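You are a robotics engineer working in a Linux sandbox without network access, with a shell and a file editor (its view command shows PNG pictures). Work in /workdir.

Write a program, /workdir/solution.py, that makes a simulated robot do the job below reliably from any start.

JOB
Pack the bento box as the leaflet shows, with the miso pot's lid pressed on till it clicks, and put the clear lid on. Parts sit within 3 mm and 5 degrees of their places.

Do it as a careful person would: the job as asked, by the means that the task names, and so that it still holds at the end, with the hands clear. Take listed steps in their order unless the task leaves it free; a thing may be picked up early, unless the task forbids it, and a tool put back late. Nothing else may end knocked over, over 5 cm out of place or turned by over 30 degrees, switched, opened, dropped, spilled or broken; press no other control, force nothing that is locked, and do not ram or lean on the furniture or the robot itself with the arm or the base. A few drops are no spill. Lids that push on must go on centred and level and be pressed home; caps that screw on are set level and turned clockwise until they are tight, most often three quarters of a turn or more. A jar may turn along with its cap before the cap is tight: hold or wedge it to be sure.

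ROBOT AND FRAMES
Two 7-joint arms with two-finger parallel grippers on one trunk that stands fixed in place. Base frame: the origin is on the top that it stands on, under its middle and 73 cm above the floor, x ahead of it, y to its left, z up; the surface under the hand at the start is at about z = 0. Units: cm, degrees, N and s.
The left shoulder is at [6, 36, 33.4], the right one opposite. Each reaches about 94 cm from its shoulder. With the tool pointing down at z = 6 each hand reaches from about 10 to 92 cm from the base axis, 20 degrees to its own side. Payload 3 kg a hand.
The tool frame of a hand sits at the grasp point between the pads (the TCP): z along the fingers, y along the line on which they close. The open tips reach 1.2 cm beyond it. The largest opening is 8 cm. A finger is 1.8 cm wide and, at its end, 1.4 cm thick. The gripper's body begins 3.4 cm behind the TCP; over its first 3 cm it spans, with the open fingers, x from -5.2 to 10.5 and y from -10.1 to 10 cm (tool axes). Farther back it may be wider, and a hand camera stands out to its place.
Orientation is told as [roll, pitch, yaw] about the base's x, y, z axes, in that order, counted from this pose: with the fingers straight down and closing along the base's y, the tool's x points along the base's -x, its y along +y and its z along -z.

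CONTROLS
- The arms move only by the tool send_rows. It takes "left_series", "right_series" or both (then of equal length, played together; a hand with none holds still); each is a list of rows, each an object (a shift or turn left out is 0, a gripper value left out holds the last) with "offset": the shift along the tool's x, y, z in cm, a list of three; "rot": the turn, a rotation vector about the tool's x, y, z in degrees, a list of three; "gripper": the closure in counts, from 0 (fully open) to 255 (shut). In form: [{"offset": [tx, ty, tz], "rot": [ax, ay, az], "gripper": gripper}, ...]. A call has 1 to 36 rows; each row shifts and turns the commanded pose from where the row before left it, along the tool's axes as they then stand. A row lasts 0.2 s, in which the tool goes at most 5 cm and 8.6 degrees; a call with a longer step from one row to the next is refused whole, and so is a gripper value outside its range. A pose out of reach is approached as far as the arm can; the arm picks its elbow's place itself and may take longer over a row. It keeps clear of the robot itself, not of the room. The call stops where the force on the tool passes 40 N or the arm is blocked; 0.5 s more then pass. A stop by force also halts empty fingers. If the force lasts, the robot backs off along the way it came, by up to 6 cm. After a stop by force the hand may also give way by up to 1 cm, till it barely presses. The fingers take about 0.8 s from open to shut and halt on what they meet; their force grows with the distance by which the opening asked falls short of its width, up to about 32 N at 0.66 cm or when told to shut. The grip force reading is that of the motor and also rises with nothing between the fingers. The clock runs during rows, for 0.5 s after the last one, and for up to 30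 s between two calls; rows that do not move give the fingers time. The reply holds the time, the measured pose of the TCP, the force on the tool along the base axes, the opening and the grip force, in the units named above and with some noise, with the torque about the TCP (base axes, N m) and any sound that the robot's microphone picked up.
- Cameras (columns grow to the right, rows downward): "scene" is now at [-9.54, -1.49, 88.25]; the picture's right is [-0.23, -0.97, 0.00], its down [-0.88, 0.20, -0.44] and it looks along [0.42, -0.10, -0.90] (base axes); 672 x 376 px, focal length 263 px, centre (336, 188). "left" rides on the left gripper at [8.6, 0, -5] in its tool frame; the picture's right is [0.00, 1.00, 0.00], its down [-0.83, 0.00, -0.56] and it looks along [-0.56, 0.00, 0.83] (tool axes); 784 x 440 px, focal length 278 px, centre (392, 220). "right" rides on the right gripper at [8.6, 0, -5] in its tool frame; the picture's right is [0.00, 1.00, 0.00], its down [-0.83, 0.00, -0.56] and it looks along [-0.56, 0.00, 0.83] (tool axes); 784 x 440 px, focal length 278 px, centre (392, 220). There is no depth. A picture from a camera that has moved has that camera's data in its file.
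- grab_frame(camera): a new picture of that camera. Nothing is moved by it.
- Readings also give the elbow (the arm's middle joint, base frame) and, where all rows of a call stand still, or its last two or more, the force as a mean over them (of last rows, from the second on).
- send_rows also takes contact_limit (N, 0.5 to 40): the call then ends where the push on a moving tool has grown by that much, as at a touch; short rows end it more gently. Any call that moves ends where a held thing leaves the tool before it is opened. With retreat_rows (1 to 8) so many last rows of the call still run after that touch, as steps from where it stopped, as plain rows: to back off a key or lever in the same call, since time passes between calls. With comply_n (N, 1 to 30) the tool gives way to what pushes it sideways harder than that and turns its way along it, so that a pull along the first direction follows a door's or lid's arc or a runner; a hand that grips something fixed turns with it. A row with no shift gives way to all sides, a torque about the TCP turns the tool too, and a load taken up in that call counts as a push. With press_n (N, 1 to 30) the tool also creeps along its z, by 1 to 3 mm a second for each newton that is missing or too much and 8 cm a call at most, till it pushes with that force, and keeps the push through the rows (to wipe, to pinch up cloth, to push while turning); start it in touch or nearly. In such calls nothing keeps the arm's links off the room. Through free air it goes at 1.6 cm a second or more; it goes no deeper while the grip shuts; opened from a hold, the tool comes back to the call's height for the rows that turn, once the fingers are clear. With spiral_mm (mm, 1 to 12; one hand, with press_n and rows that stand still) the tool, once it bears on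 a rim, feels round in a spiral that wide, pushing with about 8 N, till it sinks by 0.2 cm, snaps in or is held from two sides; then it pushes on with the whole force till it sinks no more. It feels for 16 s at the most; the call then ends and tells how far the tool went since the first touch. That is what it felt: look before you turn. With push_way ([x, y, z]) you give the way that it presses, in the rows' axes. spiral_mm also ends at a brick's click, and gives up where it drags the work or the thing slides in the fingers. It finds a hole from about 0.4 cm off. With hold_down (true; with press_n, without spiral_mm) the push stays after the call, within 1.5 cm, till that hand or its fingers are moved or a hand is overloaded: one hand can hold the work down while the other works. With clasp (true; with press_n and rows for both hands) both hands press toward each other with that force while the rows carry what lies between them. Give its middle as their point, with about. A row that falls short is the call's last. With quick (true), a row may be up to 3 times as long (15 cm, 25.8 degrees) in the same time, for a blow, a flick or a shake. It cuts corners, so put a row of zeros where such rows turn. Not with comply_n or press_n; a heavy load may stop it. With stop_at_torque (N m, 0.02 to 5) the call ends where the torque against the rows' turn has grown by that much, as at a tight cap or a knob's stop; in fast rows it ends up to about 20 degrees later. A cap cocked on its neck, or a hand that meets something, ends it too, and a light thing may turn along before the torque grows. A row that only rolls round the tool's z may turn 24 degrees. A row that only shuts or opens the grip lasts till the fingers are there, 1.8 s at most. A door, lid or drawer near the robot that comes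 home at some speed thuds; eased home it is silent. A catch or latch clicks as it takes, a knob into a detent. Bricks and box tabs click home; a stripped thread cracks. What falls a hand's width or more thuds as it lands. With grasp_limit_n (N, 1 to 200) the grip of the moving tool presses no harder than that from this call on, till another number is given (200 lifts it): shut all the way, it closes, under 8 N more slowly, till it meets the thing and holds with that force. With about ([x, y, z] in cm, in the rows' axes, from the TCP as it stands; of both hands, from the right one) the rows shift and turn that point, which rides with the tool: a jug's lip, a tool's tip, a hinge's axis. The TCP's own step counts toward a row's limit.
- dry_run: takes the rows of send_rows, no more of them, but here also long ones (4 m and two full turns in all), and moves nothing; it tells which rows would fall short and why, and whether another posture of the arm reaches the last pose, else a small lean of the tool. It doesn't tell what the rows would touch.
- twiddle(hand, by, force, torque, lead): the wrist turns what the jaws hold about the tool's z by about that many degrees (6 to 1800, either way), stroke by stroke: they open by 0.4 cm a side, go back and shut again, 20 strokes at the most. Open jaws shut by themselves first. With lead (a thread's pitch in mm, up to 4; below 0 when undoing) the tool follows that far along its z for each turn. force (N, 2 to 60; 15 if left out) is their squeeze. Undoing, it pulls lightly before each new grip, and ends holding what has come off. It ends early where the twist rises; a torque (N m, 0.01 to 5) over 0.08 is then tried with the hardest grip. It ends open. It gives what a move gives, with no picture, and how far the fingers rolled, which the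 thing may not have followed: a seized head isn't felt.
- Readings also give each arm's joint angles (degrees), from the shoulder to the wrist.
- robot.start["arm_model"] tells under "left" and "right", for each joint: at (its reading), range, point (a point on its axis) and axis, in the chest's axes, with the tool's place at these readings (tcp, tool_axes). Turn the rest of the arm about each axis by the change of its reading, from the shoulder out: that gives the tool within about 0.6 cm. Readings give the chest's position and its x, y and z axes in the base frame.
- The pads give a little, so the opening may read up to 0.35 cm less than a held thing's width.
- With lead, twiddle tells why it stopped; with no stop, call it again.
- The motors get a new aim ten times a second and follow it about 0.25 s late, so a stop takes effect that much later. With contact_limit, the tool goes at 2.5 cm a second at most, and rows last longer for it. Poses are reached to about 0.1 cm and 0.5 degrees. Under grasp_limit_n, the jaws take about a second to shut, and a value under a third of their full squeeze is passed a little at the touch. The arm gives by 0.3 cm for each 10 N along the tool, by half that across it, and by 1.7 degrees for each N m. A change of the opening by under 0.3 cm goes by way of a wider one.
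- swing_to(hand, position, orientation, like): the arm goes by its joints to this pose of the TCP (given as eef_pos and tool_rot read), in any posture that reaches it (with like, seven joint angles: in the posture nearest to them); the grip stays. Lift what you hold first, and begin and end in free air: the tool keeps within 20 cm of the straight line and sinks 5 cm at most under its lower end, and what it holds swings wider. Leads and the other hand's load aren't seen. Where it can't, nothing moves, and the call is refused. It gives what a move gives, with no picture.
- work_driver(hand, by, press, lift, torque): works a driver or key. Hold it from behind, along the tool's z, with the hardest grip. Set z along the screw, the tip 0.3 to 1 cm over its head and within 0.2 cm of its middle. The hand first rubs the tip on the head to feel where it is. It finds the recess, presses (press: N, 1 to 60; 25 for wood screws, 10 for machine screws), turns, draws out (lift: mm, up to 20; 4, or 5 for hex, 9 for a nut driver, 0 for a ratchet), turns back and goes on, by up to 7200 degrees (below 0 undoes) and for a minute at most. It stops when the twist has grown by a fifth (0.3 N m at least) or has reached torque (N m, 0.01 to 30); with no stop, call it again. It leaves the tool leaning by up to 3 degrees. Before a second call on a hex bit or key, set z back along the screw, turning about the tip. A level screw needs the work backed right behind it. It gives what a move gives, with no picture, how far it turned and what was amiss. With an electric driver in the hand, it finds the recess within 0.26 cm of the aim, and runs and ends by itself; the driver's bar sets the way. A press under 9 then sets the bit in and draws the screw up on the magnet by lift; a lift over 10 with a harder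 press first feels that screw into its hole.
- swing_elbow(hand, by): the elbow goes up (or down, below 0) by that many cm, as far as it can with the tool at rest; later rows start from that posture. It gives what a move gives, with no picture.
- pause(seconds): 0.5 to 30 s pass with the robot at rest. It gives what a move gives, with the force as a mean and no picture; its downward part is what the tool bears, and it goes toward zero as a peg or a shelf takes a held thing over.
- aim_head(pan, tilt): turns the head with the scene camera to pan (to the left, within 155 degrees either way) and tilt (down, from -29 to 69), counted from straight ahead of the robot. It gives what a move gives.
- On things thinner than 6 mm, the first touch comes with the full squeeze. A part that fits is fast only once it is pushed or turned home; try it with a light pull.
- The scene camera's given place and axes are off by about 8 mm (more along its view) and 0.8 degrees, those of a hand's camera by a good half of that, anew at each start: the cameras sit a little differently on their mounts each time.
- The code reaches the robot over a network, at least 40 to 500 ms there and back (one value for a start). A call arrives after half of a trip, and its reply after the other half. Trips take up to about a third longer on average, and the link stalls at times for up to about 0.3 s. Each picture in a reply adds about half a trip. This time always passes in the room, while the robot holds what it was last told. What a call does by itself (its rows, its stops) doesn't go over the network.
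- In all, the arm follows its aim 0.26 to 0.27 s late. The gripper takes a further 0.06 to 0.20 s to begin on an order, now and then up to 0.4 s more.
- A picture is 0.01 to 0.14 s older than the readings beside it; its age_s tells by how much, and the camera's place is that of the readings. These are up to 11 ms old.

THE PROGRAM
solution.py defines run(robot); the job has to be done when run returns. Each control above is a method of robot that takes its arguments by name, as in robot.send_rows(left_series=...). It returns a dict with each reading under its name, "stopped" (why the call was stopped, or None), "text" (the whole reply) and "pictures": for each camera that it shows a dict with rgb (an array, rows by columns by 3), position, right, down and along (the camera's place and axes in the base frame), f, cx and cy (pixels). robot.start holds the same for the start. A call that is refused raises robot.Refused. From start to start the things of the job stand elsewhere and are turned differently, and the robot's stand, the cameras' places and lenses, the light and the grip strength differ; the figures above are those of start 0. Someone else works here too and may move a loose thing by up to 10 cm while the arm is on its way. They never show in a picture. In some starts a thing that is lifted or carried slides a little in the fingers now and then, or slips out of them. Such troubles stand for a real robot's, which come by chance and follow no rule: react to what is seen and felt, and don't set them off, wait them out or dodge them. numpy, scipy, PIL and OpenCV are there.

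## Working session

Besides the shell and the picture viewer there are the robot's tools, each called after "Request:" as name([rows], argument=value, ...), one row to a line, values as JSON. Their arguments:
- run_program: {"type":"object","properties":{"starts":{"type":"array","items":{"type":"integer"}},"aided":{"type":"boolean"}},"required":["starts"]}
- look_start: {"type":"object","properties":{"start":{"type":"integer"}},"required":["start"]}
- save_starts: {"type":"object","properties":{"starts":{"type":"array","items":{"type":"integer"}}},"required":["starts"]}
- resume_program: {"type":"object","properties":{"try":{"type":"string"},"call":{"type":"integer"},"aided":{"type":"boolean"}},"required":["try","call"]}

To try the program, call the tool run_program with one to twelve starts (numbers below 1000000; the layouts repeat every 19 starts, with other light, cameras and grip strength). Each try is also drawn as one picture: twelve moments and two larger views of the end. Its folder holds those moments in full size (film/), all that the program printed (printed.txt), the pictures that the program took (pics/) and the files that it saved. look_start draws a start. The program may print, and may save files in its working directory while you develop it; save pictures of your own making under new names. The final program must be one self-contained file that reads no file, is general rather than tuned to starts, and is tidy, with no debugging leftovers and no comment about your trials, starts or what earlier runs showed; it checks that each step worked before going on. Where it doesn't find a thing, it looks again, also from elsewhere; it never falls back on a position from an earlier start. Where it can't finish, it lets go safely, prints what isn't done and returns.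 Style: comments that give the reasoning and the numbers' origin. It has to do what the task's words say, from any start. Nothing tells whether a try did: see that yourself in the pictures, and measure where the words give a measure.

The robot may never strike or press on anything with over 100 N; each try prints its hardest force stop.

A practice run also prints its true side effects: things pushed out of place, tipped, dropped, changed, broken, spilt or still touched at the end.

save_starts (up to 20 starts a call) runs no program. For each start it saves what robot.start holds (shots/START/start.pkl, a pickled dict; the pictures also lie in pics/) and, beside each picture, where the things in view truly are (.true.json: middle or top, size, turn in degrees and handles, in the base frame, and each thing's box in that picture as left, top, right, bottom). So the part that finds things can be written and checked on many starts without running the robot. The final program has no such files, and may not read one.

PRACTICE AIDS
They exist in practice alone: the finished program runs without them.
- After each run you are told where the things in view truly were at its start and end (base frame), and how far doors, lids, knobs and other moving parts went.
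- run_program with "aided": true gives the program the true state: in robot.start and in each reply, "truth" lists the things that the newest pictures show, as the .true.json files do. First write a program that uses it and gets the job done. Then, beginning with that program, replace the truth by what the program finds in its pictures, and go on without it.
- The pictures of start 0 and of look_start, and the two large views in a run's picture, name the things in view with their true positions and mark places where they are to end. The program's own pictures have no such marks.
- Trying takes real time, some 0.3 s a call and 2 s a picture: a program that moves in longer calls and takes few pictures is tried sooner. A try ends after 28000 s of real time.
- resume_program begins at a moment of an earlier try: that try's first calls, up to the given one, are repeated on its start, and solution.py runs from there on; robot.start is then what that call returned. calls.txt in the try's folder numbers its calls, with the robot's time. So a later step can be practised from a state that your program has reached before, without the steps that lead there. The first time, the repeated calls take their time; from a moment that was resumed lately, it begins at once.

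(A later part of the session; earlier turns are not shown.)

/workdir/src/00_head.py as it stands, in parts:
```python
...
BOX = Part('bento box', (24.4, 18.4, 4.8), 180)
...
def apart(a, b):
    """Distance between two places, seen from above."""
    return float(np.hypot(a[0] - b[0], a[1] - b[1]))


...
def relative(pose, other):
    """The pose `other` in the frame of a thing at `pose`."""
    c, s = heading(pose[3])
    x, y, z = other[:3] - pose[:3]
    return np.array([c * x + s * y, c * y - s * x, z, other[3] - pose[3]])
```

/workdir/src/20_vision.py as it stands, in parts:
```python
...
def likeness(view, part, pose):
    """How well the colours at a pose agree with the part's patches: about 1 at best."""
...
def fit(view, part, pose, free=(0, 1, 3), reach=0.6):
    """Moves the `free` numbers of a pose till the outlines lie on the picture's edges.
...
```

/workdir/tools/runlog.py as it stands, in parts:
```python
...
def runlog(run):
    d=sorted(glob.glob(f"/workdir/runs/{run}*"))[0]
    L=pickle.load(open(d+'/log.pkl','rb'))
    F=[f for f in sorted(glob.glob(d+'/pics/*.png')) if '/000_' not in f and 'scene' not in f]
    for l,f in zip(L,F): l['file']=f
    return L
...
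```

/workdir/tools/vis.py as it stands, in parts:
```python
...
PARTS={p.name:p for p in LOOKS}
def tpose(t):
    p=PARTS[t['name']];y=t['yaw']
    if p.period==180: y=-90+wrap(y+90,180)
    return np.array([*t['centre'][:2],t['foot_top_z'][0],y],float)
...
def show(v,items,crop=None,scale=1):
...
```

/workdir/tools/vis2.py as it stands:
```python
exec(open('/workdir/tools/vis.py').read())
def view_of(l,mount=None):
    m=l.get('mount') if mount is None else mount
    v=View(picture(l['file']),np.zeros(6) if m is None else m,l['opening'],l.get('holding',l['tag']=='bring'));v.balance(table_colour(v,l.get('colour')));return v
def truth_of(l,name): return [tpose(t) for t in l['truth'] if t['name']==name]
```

```bash
cd /workdir; cat > /tmp/a.py <<'E'
exec(open('/workdir/tools/vis2.py').read())
L=runlog('018_start1')
l=L[31];v=view_of(l)
b=np.array(l['box']);p,s=fit(v,BOX,b,reach=.5);print(b,p,s,truth_of(l,'bento box'))
p2,s=fit(v,BOX,b+[0,.66,0,0],reach=.5);print(p2,s)
im=np.vstack([show(v,[(BOX,p)],None,2),show(v,[(BOX,p2)],None,2)])
cv2.imwrite('/workdir/view/a.png',im)
E
python3 /tmp/a.py
```

```text
[ 28.74  -4.     0.   -86.3 ] [ 28.79  -3.97   0.   -86.41] 0.29333333333333333 [array([ 28.8,  -3.8,   0. , -86. ])]
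[ 28.74  -3.26   0.   -86.4 ] 0.8405797101449275
```

View /workdir/view/a.png

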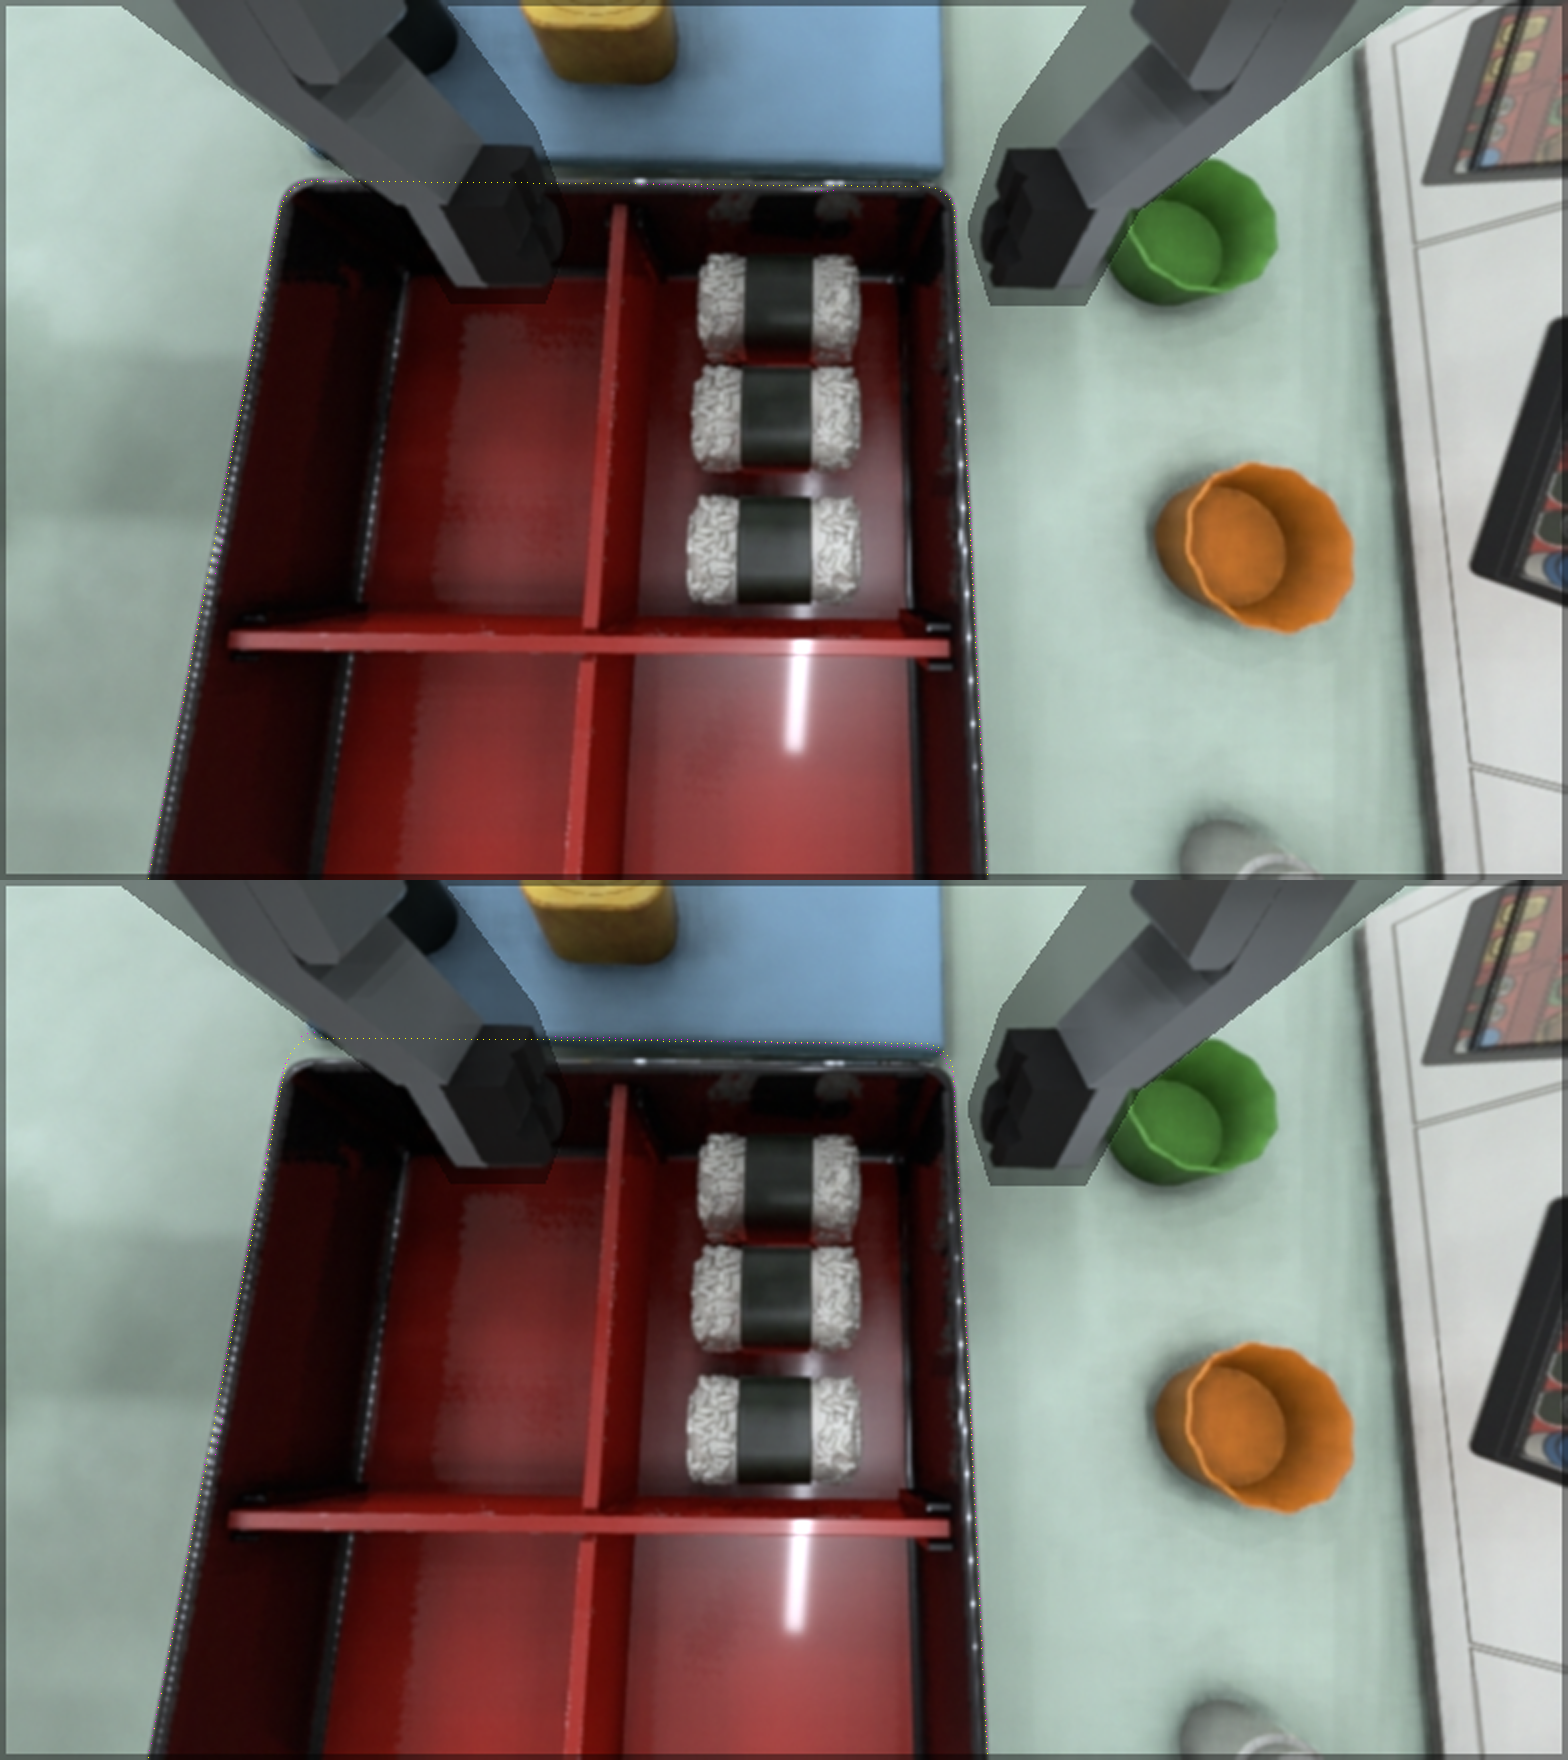

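```bash
cd /workdir; for s in 15 10 3 7; do echo "=== $s"; grep -E "RESULT|REVIEW|MISSED|BLOCKED|LOST|calibrated|PUT BACK" runs/018_start$s/notes.txt | cut -c1-120; done
```

```text
=== 15
calibrated right [-0.27 -0.48  1.02 -0.39  0.25 -0.64] [ 31.32  -0.33   0.   -92.03] 0.78
RESULT long divider [-0.  0.] 0.00 true [ 0.2  -0.09  5.5   0.03] tilt 1 top 10.0
RESULT short divider [-0.  0.] 0.00 true [-0.1  -0.    5.7   0.03] tilt 0 top 10.0
RESULT rice roll [ 0.13 -0.06] 0.47 true [ 0.13 -0.04  0.    0.09] tilt 0 top 3.5
RESULT rice roll [-0.07 -0.19] 0.68 true [-0.04 -0.09  0.   -0.18] tilt 0 top 3.5
   MISSED [-0.06  0.05  0.49  0.42 -0.1 ] 5.55
   MISSED [-0.11  0.07  1.57 -0.25 -0.1 ] 5.50
RESULT rice roll [-0.06 -0.05] 0.27 true [-0.05 -0.1   0.   -0.04] tilt 0 top 3.5
RESULT rice roll [0. 0.] 0.01 true [ 0.04  0.02  0.   -0.02] tilt 0 top 3.5
RESULT omelette slice [-0.01 -0.01] 0.14 true [ 0.    0.    0.   -0.66] tilt 0 top 2.9
RESULT omelette slice [0.05 0.03] 0.20 true [0.09 0.12 0.   0.2 ] tilt 0 top 2.9
RESULT orange side cup [-0.44 -0.04] 1.49 true [-0.39 -0.02  0.    0.  ] tilt 0 top 2.6
   MISSED [ 0.07  0.01  0.24  0.42 -0.2 ] 5.23
   MISSED [ 0.07 -0.02  0.2   0.35  0.  ] 5.15
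   MISSED [0.07 0.05 0.48 0.15 0.3 ] 5.27
   MISSED [-0.02  0.08  0.52  0.01  0.2 ] 5.27
   MISSED [ 0.03 -0.01  0.5  -0.22  0.1 ] 5.25
   MISSED [-0.06 -0.06  0.32 -0.28  0.2 ] 5.16
   MISSED [0.08 0.01 0.23 0.33 0.1 ] 5.17
   MISSED [ 0.03 -0.08  2.31 -0.03 -0.2 ] 5.29
   MISSED [-0.03 -0.06  0.48  0.01 -0.2 ] 5.17
=== 10
calibrated right [ 0.06 -0.39  0.5   0.02 -0.04  0.25] [ 28.87   5.68   0.   -82.4 ] 0.44
RESULT long divider [0. 0.] 0.00 true [-0.04 -0.3   5.7   0.4 ] tilt 0 top 10.0
RESULT short divider [0. 0.] 0.00 true [ 0.09 -0.11  5.9   0.29] tilt 0 top 10.2
RESULT rice roll [ 0.09 -0.19] 0.69 true [ 0.09 -0.19  0.    0.3 ] tilt 0 top 3.5
RESULT rice roll [-0.09 -0.08] 0.40 true [-0.09 -0.06  0.   -0.71] tilt 0 top 3.5
RESULT rice roll [ 0.09 -0.14] 0.54 true [ 0.13 -0.17  0.    0.22] tilt 0 top 3.5
calibrated left [ 0.43 -0.07  0.51 -0.01  0.23  0.37] [ 28.87   5.73   0.   -82.34] 0.49
RESULT rice roll [ 0.1  -0.06] 0.39 true [ 0.17 -0.06  0.    0.38] tilt 0 top 3.5
RESULT omelette slice [-0.14 -0.08] 0.52 true [-0.12 -0.08  0.   -0.96] tilt 0 top 2.9
RESULT omelette slice [-0.06  0.03] 0.21 true [-0.06  0.09  0.   -0.1 ] tilt 0 top 2.9
RESULT orange side cup [-0.27 -0.15] 1.01 true [-0.28 -0.18  0.    0.  ] tilt 0 top 2.6
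   MISSED [-0.03 -0.03  0.34  0.06  0.  ] 5.27
   MISSED [ 0.01 -0.02  2.17  0.11  0.  ] 5.26
   MISSED [-0.07 -0.04  0.35  0.11  0.2 ] 5.14
   MISSED [ 0.04  0.01  0.37  0.38 -0.1 ] 5.22
   MISSED [-0.02 -0.01  2.19 -0.18  0.1 ] 5.27
   MISSED [-0.01  0.02  0.36  0.13  0.4 ] 5.16
   MISSED [0.01 0.02 2.18 0.33 0.2 ] 5.25
   MISSED [-0.   -0.01  0.19 -0.09  0.2 ] 5.14
   MISSED [ 0.04  0.03  0.27 -0.34  0.  ] 5.15
=== 3
calibrated right [ 0.94 -0.29 -0.17 -0.53  0.15  0.12] [ 30.62  -3.41   0.   -86.03] 0.46
RESULT long divider [0. 0.] 0.00 true [0.01 0.1  5.4  0.03] tilt 0 top 9.8
RESULT short divider [0. 0.] 0.00 true [ 0.1  -0.01  5.8   0.94] tilt 1 top 10.3
RESULT rice roll [-0.2  -0.09] 0.71 true [-0.21 -0.1   0.   -0.05] tilt 0 top 3.5
   MISSED [-0.05 -0.03 -0.05 -0.02 -0.2 ] 5.52
   MISSED [ 0.03 -0.02  1.41  0.19 -0.2 ] 5.51
RESULT rice roll [-0.07 -0.03] 0.26 true [-0.11 -0.01  0.   -0.02] tilt 0 top 3.5
   LOST [36.94 13.6   9.66 84.5  -0.5 ] 3.28
RESULT rice roll [ 0.01 -0.12] 0.40 true [-0.01 -0.17  0.    0.96] tilt 0 top 3.5
RESULT rice roll [-0.12 -0.11] 0.54 true [-0.2  -0.11  0.   -0.05] tilt 0 top 3.5
RESULT omelette slice [-0.01  0.12] 0.60 true [-0.04  0.1   0.   -0.2 ] tilt 0 top 2.9
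RESULT omelette slice [0.05 0.02] 0.54 true [ 0.04 -0.03  0.   -0.4 ] tilt 0 top 2.9
RESULT orange side cup [-0.01 -0.17] 0.57 true [-0.05 -0.25  0.    0.  ] tilt 0 top 2.6
RESULT green side cup [-0.13 -0.03] 0.45 true [-0.12 -0.05  0.    0.  ] tilt 0 top 2.6
   LOST [33.74 16.09  9.28 91.3  -0.3 ] 1.20
RESULT meatball [0. 0.] 0.00 true [ 0.16 -0.41 -0.7   0.  ] tilt 87 top 4.4
RESULT cherry tomato [ 0.04 -0.09] 0.32 true [ 0.08 -0.06  0.    0.  ] tilt 0 top 3.5
RESULT sushi roll [0. 0.] inf true [-0.05  0.    0.    0.5 ] tilt 0 top 3.1
RESULT sushi roll [ 0. -0.] inf true [-0.04 -0.09  0.   -0.28] tilt 0 top 3.1
   MISSED [ 0.09 -0.11  0.06 -0.22 -0.2 ] 3.77
   MISSED [ 0.04 -0.02  0.11 -0.08  0.1 ] 3.80
   MISSED [-0.08 -0.14  0.49 -0.25  0.1 ] 3.97
   MISSED [-0.01  0.12  0.17 -0.13 -0.2 ] 3.97
   MISSED [-0.02 -0.13  0.21 -0.02  0.2 ] 3.81
RESULT sushi roll [ 0. -0.] inf true [-0.01 -0.07  0.    1.09] tilt 0 top 3.1
   MISSED [0.02 0.03 0.14 0.1  0.3 ] 3.95
=== 7
calibrated right [-0.12  0.01  0.4  -0.07  0.07 -0.07] [ 29.02  -3.66   0.   -94.39] 0.23
calibrated right [-0.12  0.02  0.41 -0.02  0.1  -0.19] [ 29.02  -3.64   0.   -94.3 ] 0.26
RESULT long divider [-0.  0.] 0.00 true [0.1  0.01 5.8  0.3 ] tilt 1 top 10.3
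   BLOCKED [-0.2   0.03  3.29 -0.09 -0.2 ]
RESULT short divider [-0.  0.] 0.00 true [-0.2  -0.01  5.7   0.17] tilt 0 top 10.0
RESULT rice roll [-0.01 -0.11] 0.36 true [-0.05 -0.11  0.    0.27] tilt 0 top 3.5
RESULT rice roll [ 0.07 -0.05] 0.28 true [ 0.05 -0.03  0.    0.28] tilt 0 top 3.5
calibrated left [ 0.32  0.14 -0.73  0.    0.32  0.09] [ 28.75  -3.53   0.   -94.47] 0.25
calibrated left [ 0.32  0.1  -0.74 -0.02  0.28  0.04] [ 28.75  -3.52   0.   -94.43] 0.25
calibrated left [ 0.34  0.11 -0.74 -0.06  0.32  0.07] [ 28.77  -3.5    0.   -94.43] 0.23
```

```bash
cd /workdir; for s in 1 3 4; do echo "=== $s"; awk '/BRING meatball/{f=1} /BRING sushi/{f=0} f' runs/018_start$s/notes.txt | grep -v "\[pic" | cut -c1-150; done
```

```text
=== 1
BRING meatball [ 25.13  29.47   0.8  -90.  ] right [ 25.13  29.47   3.7  120.     0.  ] 4.50 put [ 33.69 -12.15   3.8   94.75   0.  ] True 9.50
   see meatball [ 25.09  29.5    0.8  -90.  ] 0.65 err [-0.11 -0.1   0.    0.  ]
   shut [-0.07  0.02  0.16 -0.1  -0.3 ] 2.75
   <423> stopped in row 8 (right hand): the held thing left the tool
   LOST [ 29.08  19.65   9.39 114.    -0.2 ] 1.70
   box [0.07 0.14 0.   0.33] 0.05 err [-0.04 -0.01  0.    0.09]
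   see meatball [ 29.91  21.37   0.8  -90.  ] 0.95 err [ 0.01 -0.03  0.8   0.  ] tilt 27
BRING meatball [ 29.91  21.37   0.8  -90.  ] right [29.91 21.37  3.7  90.    0.  ] 4.50 put [ 33.69 -12.15   3.8   94.75   0.  ] True -0.80
   see meatball [ 29.95  21.41   0.8  -90.  ] 0.78 err [0.05 0.01 0.8  0.  ] tilt 27
   shut [ 0.06  0.05 -0.03  0.4  -0.3 ] 2.84
   box still? [-0.04 -0.02  0.   -0.06] 0.74 err [-0.11 -0.16  0.   -0.25]
   carried 2.84 slide [ 0.04  0.1  -0.8   0.  ] tilt 26
   down [-0.09 -0.06  0.08 -0.15  0.2 ]
   box [ 0.03 -0.01  0.    0.04] 0.94 err [-0.08 -0.17  0.   -0.2 ]
RESULT meatball [-0. -0.] 0.00 true [ 0.28 -0.34 -0.8   0.  ] tilt 26 top 4.4
   box [-0.06  0.02  0.    0.  ] 0.89 err [-0.14 -0.15  0.   -0.2 ]
BRING cherry tomato [ 17.86  29.14   0.8  -90.  ] right [ 18.15  28.84   3.48 135.   -31.  ] 4.30 put [ 42.29  26.71   2.68 135.   -31.  ] False -10.1
   see cherry tomato [ 17.85  29.2    0.8  -90.  ] 0.46 err [-0.05 -0.1   0.    0.  ]
   shut [-0.03 -0.   -0.05 -0.1   0.1 ] 2.71
   down [-0.07  0.07  0.12  0.    0.  ]
BRING cherry tomato [ 42.  27.   0. -90.] right [42.   27.    2.85 90.    0.  ] 4.30 put [33.22 -6.76  3.75 94.8   0.  ] True 22.80
   see cherry tomato [ 41.91  26.92   0.   -90.  ] 0.97 err [-0.09 -0.18  0.    0.  ]
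   shut [-0.04 -0.01 -0.01  0.2   0.2 ] 2.61
   box still? [0.04 0.01 0.   0.01] 0.75 err [-0.14 -0.15  0.   -0.2 ]
   carried 2.61 slide [0.2  0.04 0.   0.  ] tilt 0
   down [ 0.02  0.01  0.23 -0.3  -0.3 ]
   box [ 0.06 -0.15  0.   -0.03] 0.33 err [-0.08 -0.3   0.   -0.22]
   box [ 0.06 -0.01  0.   -0.  ] 0.84 err [-0.08 -0.16  0.   -0.2 ]
   box [-0.04  0.02  0.    0.01] 0.79 err [-0.12 -0.14  0.   -0.19]
   see cherry tomato [ 33.13  -6.68   0.9  -85.19] 0.92 err [-0.07 -0.08  0.    0.  ]
RESULT cherry tomato [-0.08 -0.1 ] 0.44 true [-0.02 -0.16  0.    0.  ] tilt 0 top 3.5
   box [ 0.01 -0.03  0.   -0.01] 0.89 err [-0.11 -0.17  0.   -0.2 ]
=== 3
BRING meatball [ 32.55  31.05   0.8  -90.  ] right [32.55 31.05  3.7  90.    0.  ] 4.50 put [ 35.64 -11.61   3.8   94.63   0.  ] True 7.40
   see meatball [ 32.48  31.02   0.8  -90.  ] 0.64 err [-0.12 -0.08  0.    0.  ]
   shut [ 0.02  0.02 -0.07 -0.3  -0.3 ] 2.89
   <313> stopped in row 9 (right hand): the held thing left the tool
   LOST [33.74 16.09  9.28 91.3  -0.3 ] 1.20
   box [-0.03  0.01  0.   -0.13] 0.20 err [-0.08 -0.09  0.   -0.51]
   see meatball [ 38.72  31.85   0.8  -90.  ] 0.93 err [0.12 0.05 0.7  0.  ] tilt 87
BRING meatball [ 38.72  31.85   0.8  -90.  ] right [38.72 31.85  3.7  90.    0.  ] 4.50 put [ 35.64 -11.61   3.8   94.63   0.  ] True 8.90
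   see meatball [ 38.69  31.81   0.8  -90.  ] 0.78 err [0.09 0.01 0.7  0.  ] tilt 87
   shut [-0.02  0.15 -0.03  0.    0.  ] 2.75
   box still? [-0.03 -0.07  0.    0.2 ] 0.45 err [-0.05 -0.1   0.   -0.37]
   carried 2.75 slide [ 0.06  0.17 -0.74  0.  ] tilt 87
   down [-0.19 -0.01  0.15  0.07  0.1 ]
   box [ 0.01 -0.04  0.    0.04] 0.97 err [-0.04 -0.14  0.   -0.33]
RESULT meatball [0. 0.] 0.00 true [ 0.16 -0.41 -0.7   0.  ] tilt 87 top 4.4
   box [-0.01  0.01  0.    0.03] 0.77 err [-0.05 -0.13  0.   -0.3 ]
BRING cherry tomato [ 25.43  32.66   0.8  -90.  ] right [ 25.43  32.66   3.65 135.     0.  ] 4.30 put [35.2  -6.25  3.75 94.7   0.  ] True 16.90
   see cherry tomato [ 25.44  32.65   0.8  -90.  ] 0.75 err [-0.06 -0.15  0.    0.  ]
   shut [ 0.19  0.11  0.07 -0.1  -0.1 ] 2.54
   box still? [-0.01 -0.    0.   -0.07] 0.97 err [-0.05 -0.13  0.   -0.3 ]
   carried 2.54 slide [ 0.17  0.02 -0.05  0.  ] tilt 3
   down [ 0.04 -0.11  0.13  0.1   0.1 ]
   box [ -3.15   2.15   0.   -89.93] -0.08 err [-3.2   2.01  0.   89.77]
   box [ 0.01  0.01  0.   -0.01] 0.68 err [-0.04 -0.12  0.   -0.31]
   box [-0.02 -0.04  0.    0.04] 0.84 err [-0.06 -0.16  0.   -0.27]
   see cherry tomato [  35.12   -6.32    0.9  -130.27] 0.91 err [-0.08 -0.12  0.    0.  ]
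RESULT cherry tomato [ 0.04 -0.09] 0.32 true [ 0.08 -0.06  0.    0.  ] tilt 0 top 3.5
   box [ 0.02  0.05  0.   -0.04] 0.76 err [-0.04 -0.1   0.   -0.32]
=== 4
BRING meatball [ 33.41  32.21   0.8  -90.  ] right [33.41 32.21  3.7  90.    0.  ] 4.50 put [ 35.48 -12.92   3.8   87.38   0.  ] True 35.20
   see meatball [ 33.32  32.17   0.8  -90.  ] 0.53 err [ 0.02 -0.03  0.    0.  ]
   shut [-0.02  0.03 -0.03  0.4  -0.1 ] 2.96
   box still? [-0.06 -0.01  0.    0.19] 0.25 err [-0.02 -0.02  0.    0.38]
   box [ 0.06  0.04  0.   -0.09] 1.00 err [0.04 0.02 0.   0.29]
   carried 2.96 slide [ 5.26  4.61 16.91  0.  ] tilt 0
   down [ 0.02  0.03  0.13  0.01 -0.3 ]
   box [-0.07 -0.09  0.    0.05] 1.00 err [-0.03 -0.07  0.    0.34]
RESULT meatball [0. 0.] 0.00 true [-0.1  0.1  0.   0. ] tilt 0 top 3.7
   box [0.01 0.03 0.   0.07] 0.99 err [-0.02 -0.04  0.    0.41]
BRING cherry tomato [ 26.79  35.24   0.8  -90.  ] right [26.79 35.24  3.65 45.    0.  ] 4.30 put [35.73 -7.54  3.75 87.41  0.  ] True -0.30
   see cherry tomato [ 26.72  35.25   0.8  -90.  ] 0.92 err [ 0.02 -0.05  0.    0.  ]
   shut [-0.05  0.14  0.26  0.   -0.2 ] 2.39
   MISSED [-0.05  0.14  0.26  0.   -0.2 ] 2.39
   box [-0.03  0.23  0.   -0.27] -0.10 err [-0.04  0.2   0.    0.14]
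   see cherry tomato [ 26.7   35.31   0.8  -90.  ] 0.96 err [0.   0.01 0.   0.  ]
BRING cherry tomato [ 26.7   35.31   0.8  -90.  ] right [26.7  35.31  3.65 45.    0.  ] 4.30 put [35.73 -7.54  3.75 87.41  0.  ] True 20.00
   see cherry tomato [ 26.67  35.29   0.8  -90.  ] 0.95 err [-0.03 -0.01  0.    0.  ]
   shut [0.04 0.13 0.22 0.1  0.  ] 2.43
   <259> stopped in row 3 (right hand): the held thing left the tool
   LOST [26.85 35.34  6.77 45.1  -0.7 ] 1.53
   box [-0.06  0.2   0.   -0.56] -0.10 err [-0.07  0.17  0.   -0.16]
   see cherry tomato [ 26.76  35.24   0.8  -90.  ] 0.95 err [ 0.06 -0.06  0.    0.  ]
BRING cherry tomato [ 26.76  35.24   0.8  -90.  ] right [26.76 35.24  3.65 45.    0.  ] 4.30 put [35.73 -7.54  3.75 87.41  0.  ] True 21.20
   see cherry tomato [ 26.7  35.2   0.8 -90. ] 0.92 err [-0.  -0.1  0.   0. ]
   shut [ 0.06 -0.07 -0.06  0.1  -0.1 ] 2.68
   box still? [ 0.01 -0.01  0.   -0.11] 0.95 err [-0.02 -0.04  0.    0.41]
   carried 2.68 slide [0.08 0.01 0.02 0.  ] tilt 1
   down [-0.07  0.12  0.15  0.29  0.1 ]
   box [-0.17 -3.3   0.    0.12] -0.08 err [-0.18 -3.34  0.    0.52]
   box [ 0.01 -0.    0.   -0.  ] 0.83 err [-0.01 -0.04  0.    0.4 ]
   box [ 0.   -0.03  0.   -0.03] 0.88 err [-0.01 -0.07  0.    0.37]
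   see cherry tomato [ 35.69  -7.44   0.9  -47.63] 0.95 err [ 0.09 -0.04  0.    0.  ]
RESULT cherry tomato [-0.13 -0.06] 0.48 true [-0.1  -0.15  0.    0.  ] tilt 0 top 3.5
   box [-0.    0.04  0.    0.15] 0.81 err [-0.01 -0.03  0.    0.52]
```

```bash
cd /workdir; for s in 15 10 3 4 1; do echo "=== $s"; awk '/BRING orange/{f=1} /RESULT orange/{if(f)print; exit} f' runs/018_start$s/notes.txt | grep -v "\[pic" | cut -c1-150; done
```

```text
=== 15
BRING orange side cup [ 47.3   -2.05   0.   -90.  ] right [47.3  -2.05  2.7   0.    0.  ] 6.15 put [34.84 -8.71  3.2  88.79  0.  ] True 27.30
   see orange side cup [ 47.2   -2.04   0.   -90.  ] 0.90 err [-0.1   0.16  0.    0.  ]
   shut [ 0.09  0.16 -0.04  0.2   0.2 ] 4.71
   box still? [ 0.13 -0.1   0.   -0.69] 0.10 err [-0.07  0.08  0.   -0.21]
   box [ 0.05  0.04  0.   -0.08] 1.00 err [-0.03  0.13  0.   -0.29]
   carried 4.71 slide [ 4.95  4.67 17.23  0.  ] tilt 1
   down [ 0.05  0.14  0.63  0.39 -0.2 ]
   box [-0.03 -0.04  0.    0.06] 1.00 err [-0.15  0.08  0.   -0.23]
   see orange side cup [34.83 -8.27  0.5  -1.23] 0.86 err [-0.17  0.13  0.    0.  ]
RESULT orange side cup [-0.44 -0.04] 1.49 true [-0.39 -0.02  0.    0.  ] tilt 0 top 2.6
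=== 10
BRING orange side cup [ 46.1   10.07   0.   -90.  ] right [46.1  10.07  2.7   0.    0.  ] 6.15 put [34.24 -2.19  3.2  98.02  0.  ] True 22.90
   see orange side cup [ 45.98  10.06   0.   -90.  ] 0.85 err [-0.22  0.06  0.    0.  ]
   shut [-0.08 -0.01  0.01  0.1   0.4 ] 4.74
   box still? [ 0.05 -0.11  0.   -0.6 ] 0.35 err [-0.03 -0.    0.    0.02]
   box [-0.02  0.04  0.   -0.  ] 1.00 err [-0.05  0.04  0.    0.02]
   carried 4.74 slide [ 4.94  4.45 16.93  0.  ] tilt 1
   down [ 0.03  0.07  0.41  0.48 -0.1 ]
   box [ 0.08 -0.09  0.    0.32] 1.00 err [-0.07 -0.06  0.    0.34]
   see orange side cup [34.16 -1.97  0.5   8.34] 0.66 err [-0.04 -0.07  0.    0.  ]
RESULT orange side cup [-0.27 -0.15] 1.01 true [-0.28 -0.18  0.    0.  ] tilt 0 top 2.6
=== 3
BRING orange side cup [ 45.07  -0.8    0.   -90.  ] right [45.07 -0.8   2.7   0.    0.  ] 6.15 put [ 35.54 -11.63   3.2   94.45   0.  ] True 37.40
   see orange side cup [ 44.97  -0.76   0.   -90.  ] 0.72 err [-0.13 -0.16  0.    0.  ]
   shut [-0.01 -0.04  0.06  0.1   0.  ] 4.69
   box still? [ 0.   -0.07  0.   -0.17] 0.35 err [-0.12 -0.11  0.    0.45]
   box [ 0.01  0.02  0.   -0.03] 1.00 err [-0.11 -0.09  0.    0.42]
   carried 4.69 slide [ 5.04  4.53 16.68  0.  ] tilt 0
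   down [-0.1  -0.04  0.5   0.08  0.  ]
   box [ 0.02 -0.05  0.   -0.03] 0.94 err [-0.09 -0.14  0.    0.38]
   see orange side cup [ 35.39 -11.67   0.5    4.38] 0.52 err [-0.01 -0.17  0.    0.  ]
RESULT orange side cup [-0.01 -0.17] 0.57 true [-0.05 -0.25  0.    0.  ] tilt 0 top 2.6
=== 4
BRING orange side cup [ 48.49  -1.16   0.   -90.  ] right [48.49 -1.16  2.7   0.    0.  ] 6.15 put [ 35.18 -12.94   3.2   86.81   0.  ] True 29.20
   see orange side cup [ 48.35  -1.13   0.   -90.  ] 0.81 err [-0.05 -0.03  0.    0.  ]
   shut [ 0.01  0.01 -0.1  -0.3   0.2 ] 4.75
   box still? [-0.02 -0.02  0.   -0.09] 0.35 err [ 0.07 -0.1   0.   -0.19]
   box [0.02 0.07 0.   0.02] 1.00 err [ 0.08 -0.03  0.   -0.17]
   carried 4.75 slide [ 5.06  4.81 16.19  0.  ] tilt 0
   down [-0.07 -0.1   0.89  0.07 -0.1 ]
   box [-0.05 -0.09  0.    0.05] 1.00 err [ 0.03 -0.11  0.   -0.12]
   see orange side cup [ 35.11 -12.98   0.5   -3.12] 0.61 err [ 0.01 -0.08  0.    0.  ]
RESULT orange side cup [ 0.03 -0.04] 0.17 true [ 0.07 -0.02  0.    0.  ] tilt 0 top 2.6
=== 1
BRING orange side cup [ 47.25  -0.21   0.   -90.  ] right [47.25 -0.21  2.7   0.    0.  ] 6.15 put [ 33.42 -12.16   3.2   94.19   0.  ] True 3.20
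   see orange side cup [ 47.17  -0.23   0.   -90.  ] 0.94 err [-0.13 -0.23  0.    0.  ]
   shut [ 0.    0.06  0.01 -0.2   0.  ] 4.66
   box still? [-0.17  0.07  0.    0.81] 0.76 err [-0.11 -0.11  0.    0.19]
   carried 4.66 slide [ 0.16 -0.05 -0.05  0.  ] tilt 0
   down [-0.01 -0.05  0.41  0.11 -0.3 ]
   box [ 0.06 -0.05  0.    0.15] 0.96 err [-0.05 -0.16  0.    0.34]
   see orange side cup [ 33.39 -12.2    0.5    4.34] 0.60 err [-0.01 -0.2   0.    0.  ]
RESULT orange side cup [ 0.   -0.11] 0.37 true [-0.05 -0.14  0.    0.  ] tilt 0 top 2.6
```

```bash
cd /workdir; grep -H -E "RESULT (meatball|cherry)|LOST" runs/01[4-7]*/notes.txt | cut -c1-170; grep -E "^(MEATBALL|TOMATO)" runs/01[4-7]*/solution.py src_v1/00_head.py | cut -c1-170
```

```text
runs/015_start1/notes.txt:RESULT meatball False [ -0.  -0.  -0. -30.] true [-0.25 -0.29 -0.4   0.  ] tilt 10 top 4.1
runs/015_start1/notes.txt:RESULT cherry tomato True [-0.05 -0.09 -0.   -0.  ] true [-0.04 -0.11  0.    0.  ] tilt 0 top 3.5
runs/014_start15/solution.py:MEATBALL = Part('meatball', (3.1, 3.1, 2.8), 0, 1.65, 6, 0.95)
runs/014_start15/solution.py:TOMATO = Part('cherry tomato', (2.9, 2.9, 2.6), 0, 1.55, 6, 1.05)
runs/014_start3/solution.py:MEATBALL = Part('meatball', (3.1, 3.1, 2.8), 0, 1.65, 6, 0.95)
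runs/014_start3/solution.py:TOMATO = Part('cherry tomato', (2.9, 2.9, 2.6), 0, 1.55, 6, 1.05)
runs/015_start1/solution.py:MEATBALL = Part('meatball', (3.1, 3.1, 2.8), 0, 1.65, 6, 0.7)
runs/015_start1/solution.py:TOMATO = Part('cherry tomato', (2.9, 2.9, 2.6), 0, 1.55, 6, 0.8)
runs/015_start15/solution.py:MEATBALL = Part('meatball', (3.1, 3.1, 2.8), 0, 1.65, 6, 0.7)
runs/015_start15/solution.py:TOMATO = Part('cherry tomato', (2.9, 2.9, 2.6), 0, 1.55, 6, 0.8)
runs/016_start1/solution.py:MEATBALL = Part('meatball', (3.1, 3.1, 2.8), 0, 1.65, 6, 0.7)
runs/016_start1/solution.py:TOMATO = Part('cherry tomato', (2.9, 2.9, 2.6), 0, 1.55, 6, 0.8)
runs/017_start1/solution.py:MEATBALL = Part('meatball', (3.1, 3.1, 2.8), 0, 1.1, 6, 0.1)
runs/017_start1/solution.py:TOMATO = Part('cherry tomato', (2.9, 2.9, 2.6), 0, 0.95, 6, 0.15)
runs/017_start15/solution.py:MEATBALL = Part('meatball', (3.1, 3.1, 2.8), 0, 1.1, 6, 0.1)
runs/017_start15/solution.py:TOMATO = Part('cherry tomato', (2.9, 2.9, 2.6), 0, 0.95, 6, 0.15)
runs/017_start3/solution.py:MEATBALL = Part('meatball', (3.1, 3.1, 2.8), 0, 1.1, 6, 0.1)
runs/017_start3/solution.py:TOMATO = Part('cherry tomato', (2.9, 2.9, 2.6), 0, 0.95, 6, 0.15)
runs/017_start7/solution.py:MEATBALL = Part('meatball', (3.1, 3.1, 2.8), 0, 1.1, 6, 0.1)
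runs/017_start7/solution.py:TOMATO = Part('cherry tomato', (2.9, 2.9, 2.6), 0, 0.95, 6, 0.15)
src_v1/00_head.py:MEATBALL = Part('meatball', (3.1, 3.1, 2.8), 0, 1.65, 6, 0.7)
src_v1/00_head.py:TOMATO = Part('cherry tomato', (2.9, 2.9, 2.6), 0, 1.55, 6, 0.8)
```

```bash
cd /workdir; ls runs; grep -h -i -E "meatball|tomato" runs/01[23]*/notes.txt runs/00[5-9]*/notes.txt runs/01[01]*/notes.txt 2>/dev/null | grep -i -E "result|true" | cut -c1-170 | head -30
```

```text
002_start3
003_start0
004_start0
005_start0
006_start0
007_start0
008_start0
009_start17
010_start10
011_start2
012_start3
013_start10
013_start13
013_start15
013_start17
014_start15
014_start3
015_start1
015_start15
016_start1
017_start1
017_start15
017_start3
017_start7
018_start1
018_start10
018_start15
018_start3
018_start4
018_start7
```

```bash
cd /workdir; cat > /tmp/a.py <<'E'
exec(open('/workdir/tools/vis2.py').read())
import collections
R=collections.defaultdict(list)
for s in (1,4,3,15,10):
    L=runlog('018_start%d'%s)
    for k,l in enumerate(L):
        if l['tag'] not in('locate_box','inspect') or l['holding'] or l['mount'] is None: continue
        tb=truth_of(l,'bento box')
        if not tb: continue
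        v=view_of(l);b,q=fit(v,BOX,np.array(l['box']),reach=.5)
        if q<.55 or apart(b,tb[0])>.35: continue
        for t in l['truth']:
            if t['name'] not in PARTS: continue
            part=PARTS[t['name']]
            if part.size[0]>10 or t['tilt']>3: continue
            p=tpose(t);r=relative(b,p)
            if abs(r[0])>12 or abs(r[1])>9 or p[2]>3: continue
            if l['tag']=='inspect' and apart(v.position,p)>2: continue
            m,a=fit(v,part,p+[.1,-.1,0,0],(0,1,3) if part.period==180 else (0,1))
            e=relative(b,m)-relative(np.r_[tb[0][:3],b[3]],p)
            R[part.name,l['tag']].append([e[0],e[1],e[3],a,likeness(v,part,m)])
for k in sorted(R):
    a=np.array(R[k]);print(k,len(a),'mean',a.mean(0),'sd',a.std(0)[:3],'max',np.abs(a).max(0)[:3],'min',a.min(0)[3:])
E
python3 /tmp/a.py
```

```text
('cherry tomato', 'inspect') 7 mean [-0.03  0.    0.    1.    0.94] sd [0.02 0.05 0.  ] max [0.06 0.09 0.  ] min [1.   0.91]
('cherry tomato', 'locate_box') 30 mean [0.01 0.02 0.   0.97 0.96] sd [0.04 0.05 0.  ] max [0.11 0.12 0.  ] min [0.79 0.94]
('green side cup', 'inspect') 10 mean [0.02 0.05 0.   0.95 0.52] sd [0.05 0.04 0.  ] max [0.08 0.09 0.  ] min [0.81 0.32]
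('green side cup', 'locate_box') 39 mean [0.03 0.03 0.   0.92 0.47] sd [0.07 0.05 0.  ] max [0.13 0.14 0.  ] min [0.77 0.18]
('meatball', 'locate_box') 8 mean [0.25 0.07 0.   0.65 0.66] sd [0.19 0.08 0.  ] max [0.52 0.14 0.  ] min [0.47 0.48]
('miso pot', 'inspect') 10 mean [0.07 0.01 0.   0.35 0.38] sd [0.04 0.04 0.  ] max [0.12 0.09 0.  ] min [ 0. -0.]
('miso pot', 'locate_box') 6 mean [0.06 0.04 0.   0.33 0.28] sd [0.04 0.04 0.  ] max [0.12 0.1  0.  ] min [ 0. -0.]
('omelette slice', 'inspect') 19 mean [-0.02 -0.   -0.83  0.92  1.  ] sd [0.03 0.05 1.43] max [0.09 0.1  2.8 ] min [0.87 1.  ]
('omelette slice', 'locate_box') 99 mean [-0.02 -0.01 -0.06  0.64  0.99] sd [0.04 0.05 0.45] max [0.11 0.11 1.18] min [0.56 0.96]
('orange side cup', 'inspect') 23 mean [-0.02  0.    0.    0.9   0.78] sd [0.04 0.02 0.  ] max [0.08 0.08 0.  ] min [0.82 0.58]
('orange side cup', 'locate_box') 42 mean [0.07 0.05 0.   0.89 0.79] sd [0.04 0.03 0.  ] max [0.16 0.14 0.  ] min [0.78 0.54]
('rice roll', 'inspect') 24 mean [0.01 0.   0.09 0.88 1.35] sd [0.04 0.03 0.51] max [0.09 0.1  1.16] min [0.73 1.17]
('rice roll', 'locate_box') 200 mean [-0.07  0.04 -0.6   0.78  1.27] sd [0.09 0.06 2.59] max [ 0.42  0.29 11.81] min [0.42 0.95]
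('sushi roll', 'inspect') 24 mean [0.03 0.02 0.   0.67 0.85] sd [0.05 0.04 0.  ] max [0.14 0.08 0.  ] min [0.3  0.54]
('sushi roll', 'locate_box') 32 mean [0.01 0.02 0.   0.82 1.08] sd [0.04 0.03 0.  ] max [0.1  0.08 0.  ] min [0.79 1.04]
```

```bash
cd /workdir; awk '/BRING miso/{f=1} f' runs/018_start4/notes.txt | cut -c1-170 | head -80; cat tools/runlog.py
```

```text
BRING miso pot [ 44.7   -7.31   0.   -90.  ] left [44.7  -7.31  2.2  -0.    0.  ] 4.20 put [ 26.35 -13.43   2.7  -92.78   0.  ] True 54.90
   [pic 86 call 387 t 567 sight]
   see miso pot [ 44.73  -7.24   0.   -90.  ] 0.87 err [0.13 0.06 0.   0.  ]
   shut [-0.   -0.21  0.06  0.   -0.2 ] 2.74
   [pic 87 call 393 t 578 carry]
   box still? [ 0.01 -0.03  0.    0.02] 0.48 err [0.06 0.05 0.   0.13]
   carried 2.74 slide [-0.11  0.04 -0.02  0.  ] tilt 0
   down [ 0.   -0.11  0.04  0.28  0.  ]
   [pic 88 call 400 t 587 inspect]
   box [ 0.04 -0.05  0.    0.01] 1.00 err [0.1  0.01 0.   0.15]
   see miso pot [  26.47  -13.32    0.5  -182.77] 0.85 err [ 0.07 -0.02  0.    0.  ]
RESULT miso pot [-0.04  0.04] 0.20 true [-0.07  0.07  0.    0.  ] tilt 0 top 3.1
   [pic 89 call 402 t 589 locate_box]
   box [-0.04  0.03  0.    0.02] 0.89 err [0.06 0.03 0.   0.16]
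   [pic 90 call 404 t 591 inspect]
   box [ 0.03 -0.02  0.   -0.05] 1.00 err [0.09 0.02 0.   0.11]
   see miso pot [  26.46  -13.31    0.5  -182.8 ] 0.63 err [ 0.06 -0.01  0.    0.  ]
BRING pot lid [ 50.27  -8.41   0.   -90.  ] left [50.27 -8.41  1.5   0.    0.  ] 4.50 put [ 26.46 -13.31   4.   -92.89   0.  ] True 27.70
   [pic 91 call 407 t 596 sight]
   see pot lid [ 50.26  -8.37   0.   -90.  ] 0.97
   shut [ 0.04  0.13  0.04 -0.4  -0.3 ] 3.04
   [pic 92 call 414 t 611 carry]
   box still? [ 0.    0.03  0.   -0.11] 0.51 err [0.09 0.02 0.   0.11]
   carried 3.04
   lid touch [ 0.07 -0.05  0.46 -0.11  0.1 ]
   [pic 93 call 418 t 616 blocked]
   BLOCKED [ 0.07 -0.05  0.46 -0.11  0.1 ]
   [pic 94 call 421 t 620 locate_box]
   box [-0.07 -0.01  0.    0.04] 1.00 err [0.02 0.01 0.   0.15]
   [pic 95 call 423 t 623 carry]
   box still? [ 0.07 -0.05  0.    0.19] 0.48 err [0.02 0.01 0.   0.15]
   carried 3.04
   lid touch [ 0.08 -0.03  0.11 -0.25 -0.2 ]
   touched 3.76 0
   <435> heard: snap | stopped in row 6 (left hand): the force on the tool changed by as much as was asked; the commanded pose now li
   pressed 3.63 1
   [pic 96 call 438 t 644 inspect]
   box [ 0.1   0.    0.   -0.01] 1.00 err [0.12 0.01 0.   0.14]
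   see pot lid [  26.63  -13.35    2.5  -182.86] 0.73
RESULT pot lid [-0.01  0.18] 0.61 true
BRING pot lid [  26.63  -13.35    2.5  -182.86] left [ 26.63 -13.35   4.   -92.86   0.  ] 4.50 put [ 26.45 -13.35   4.   -92.86   0.  ] True 29.20
   [pic 97 call 441 t 649 inspect]
   box [-0.04 -0.01  0.   -0.01] 1.00 err [0.09 0.   0.   0.14]
   see pot lid [  26.6   -13.36    2.5  -182.86] 0.75
   [pic 98 call 443 t 651 sight]
   shut [-0.   -0.05 -0.06  0.06  0.4 ] 3.00
   down [-0.04  0.04  0.04 -0.   -0.1 ]
   [pic 99 call 456 t 666 inspect]
   box [0.   0.   0.   0.01] 1.00 err [0.09 0.   0.   0.15]
   see pot lid [  26.5   -13.33    2.5  -182.85] 0.74
RESULT pot lid [-0.04  0.08] 0.29 true
   [pic 100 call 458 t 668 locate_box]
   box [-0.04  0.02  0.    0.  ] 0.88 err [0.05 0.03 0.   0.15]
   [pic 101 call 460 t 670 inspect]
   box [ 0.04 -0.01  0.    0.  ] 1.00 err [0.08 0.01 0.   0.16]
   see pot lid [  26.5   -13.32    2.5  -182.84] 0.77
REVIEW pot lid [-0.04  0.08] 0.31 true
   [pic 102 call 462 t 672 inspect]
   box [ 0.01  0.01  0.   -0.05] 0.99 err [0.09 0.03 0.   0.11]
   see green side cup [35.68 -7.43  0.5  -2.81] 0.33 err [ 0.18 -0.03  0.    0.  ]
   [pic 103 call 464 t 673 inspect]
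   box [-0.04 -0.01  0.    0.05] 0.86 err [0.05 0.02 0.   0.16]
   see green side cup [35.64 -7.44  0.5  -2.76] 0.36 err [ 0.14 -0.04  0.    0.  ]
   [pic 104 call 466 t 675 find]
   box [-0.01 -0.01  0.   -0.04] 1.00 err [0.05 0.   0.   0.11]
   see green side cup [35.65 -7.43  0.5  -2.8 ] 0.35 err [ 0.15 -0.03  0.    0.  ]
   [pic 105 call 468 t 676 locate_box]
   box [0.03 0.02 0.   0.02] 0.89 err [0.07 0.02 0.   0.13]
   [pic 106 call 470 t 680 survey]
   [pic 107 call 472 t 683 survey]
   [pic 108 call 474 t 687 survey]
found bento lid [ 29.41 -34.57   0.   -85.28] 0.98 err [ 0.11  0.03  0.   -0.28]
   [pic 109 call 476 t 693 survey]
   [pic 110 call 478 t 695 survey]
   [pic 111 call 480 t 699 survey]
   [pic 112 call 482 t 702 survey]
   [pic 113 call 484 t 706 survey]
   [pic 114 call 486 t 709 survey]
import pickle,glob,json,cv2,numpy as np
def runlog(run):
    d=sorted(glob.glob(f"/workdir/runs/{run}*"))[0]
    L=pickle.load(open(d+'/log.pkl','rb'))
    F=[f for f in sorted(glob.glob(d+'/pics/*.png')) if '/000_' not in f and 'scene' not in f]
    for l,f in zip(L,F): l['file']=f
    return L
def picture(f):
    d=json.load(open(f.replace('.png','.json')))
    d={k:(np.array(v,float) if isinstance(v,list) else v) for k,v in d.items()}
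    d['rgb']=cv2.imread(f)[:,:,::-1].copy()
    return d
```

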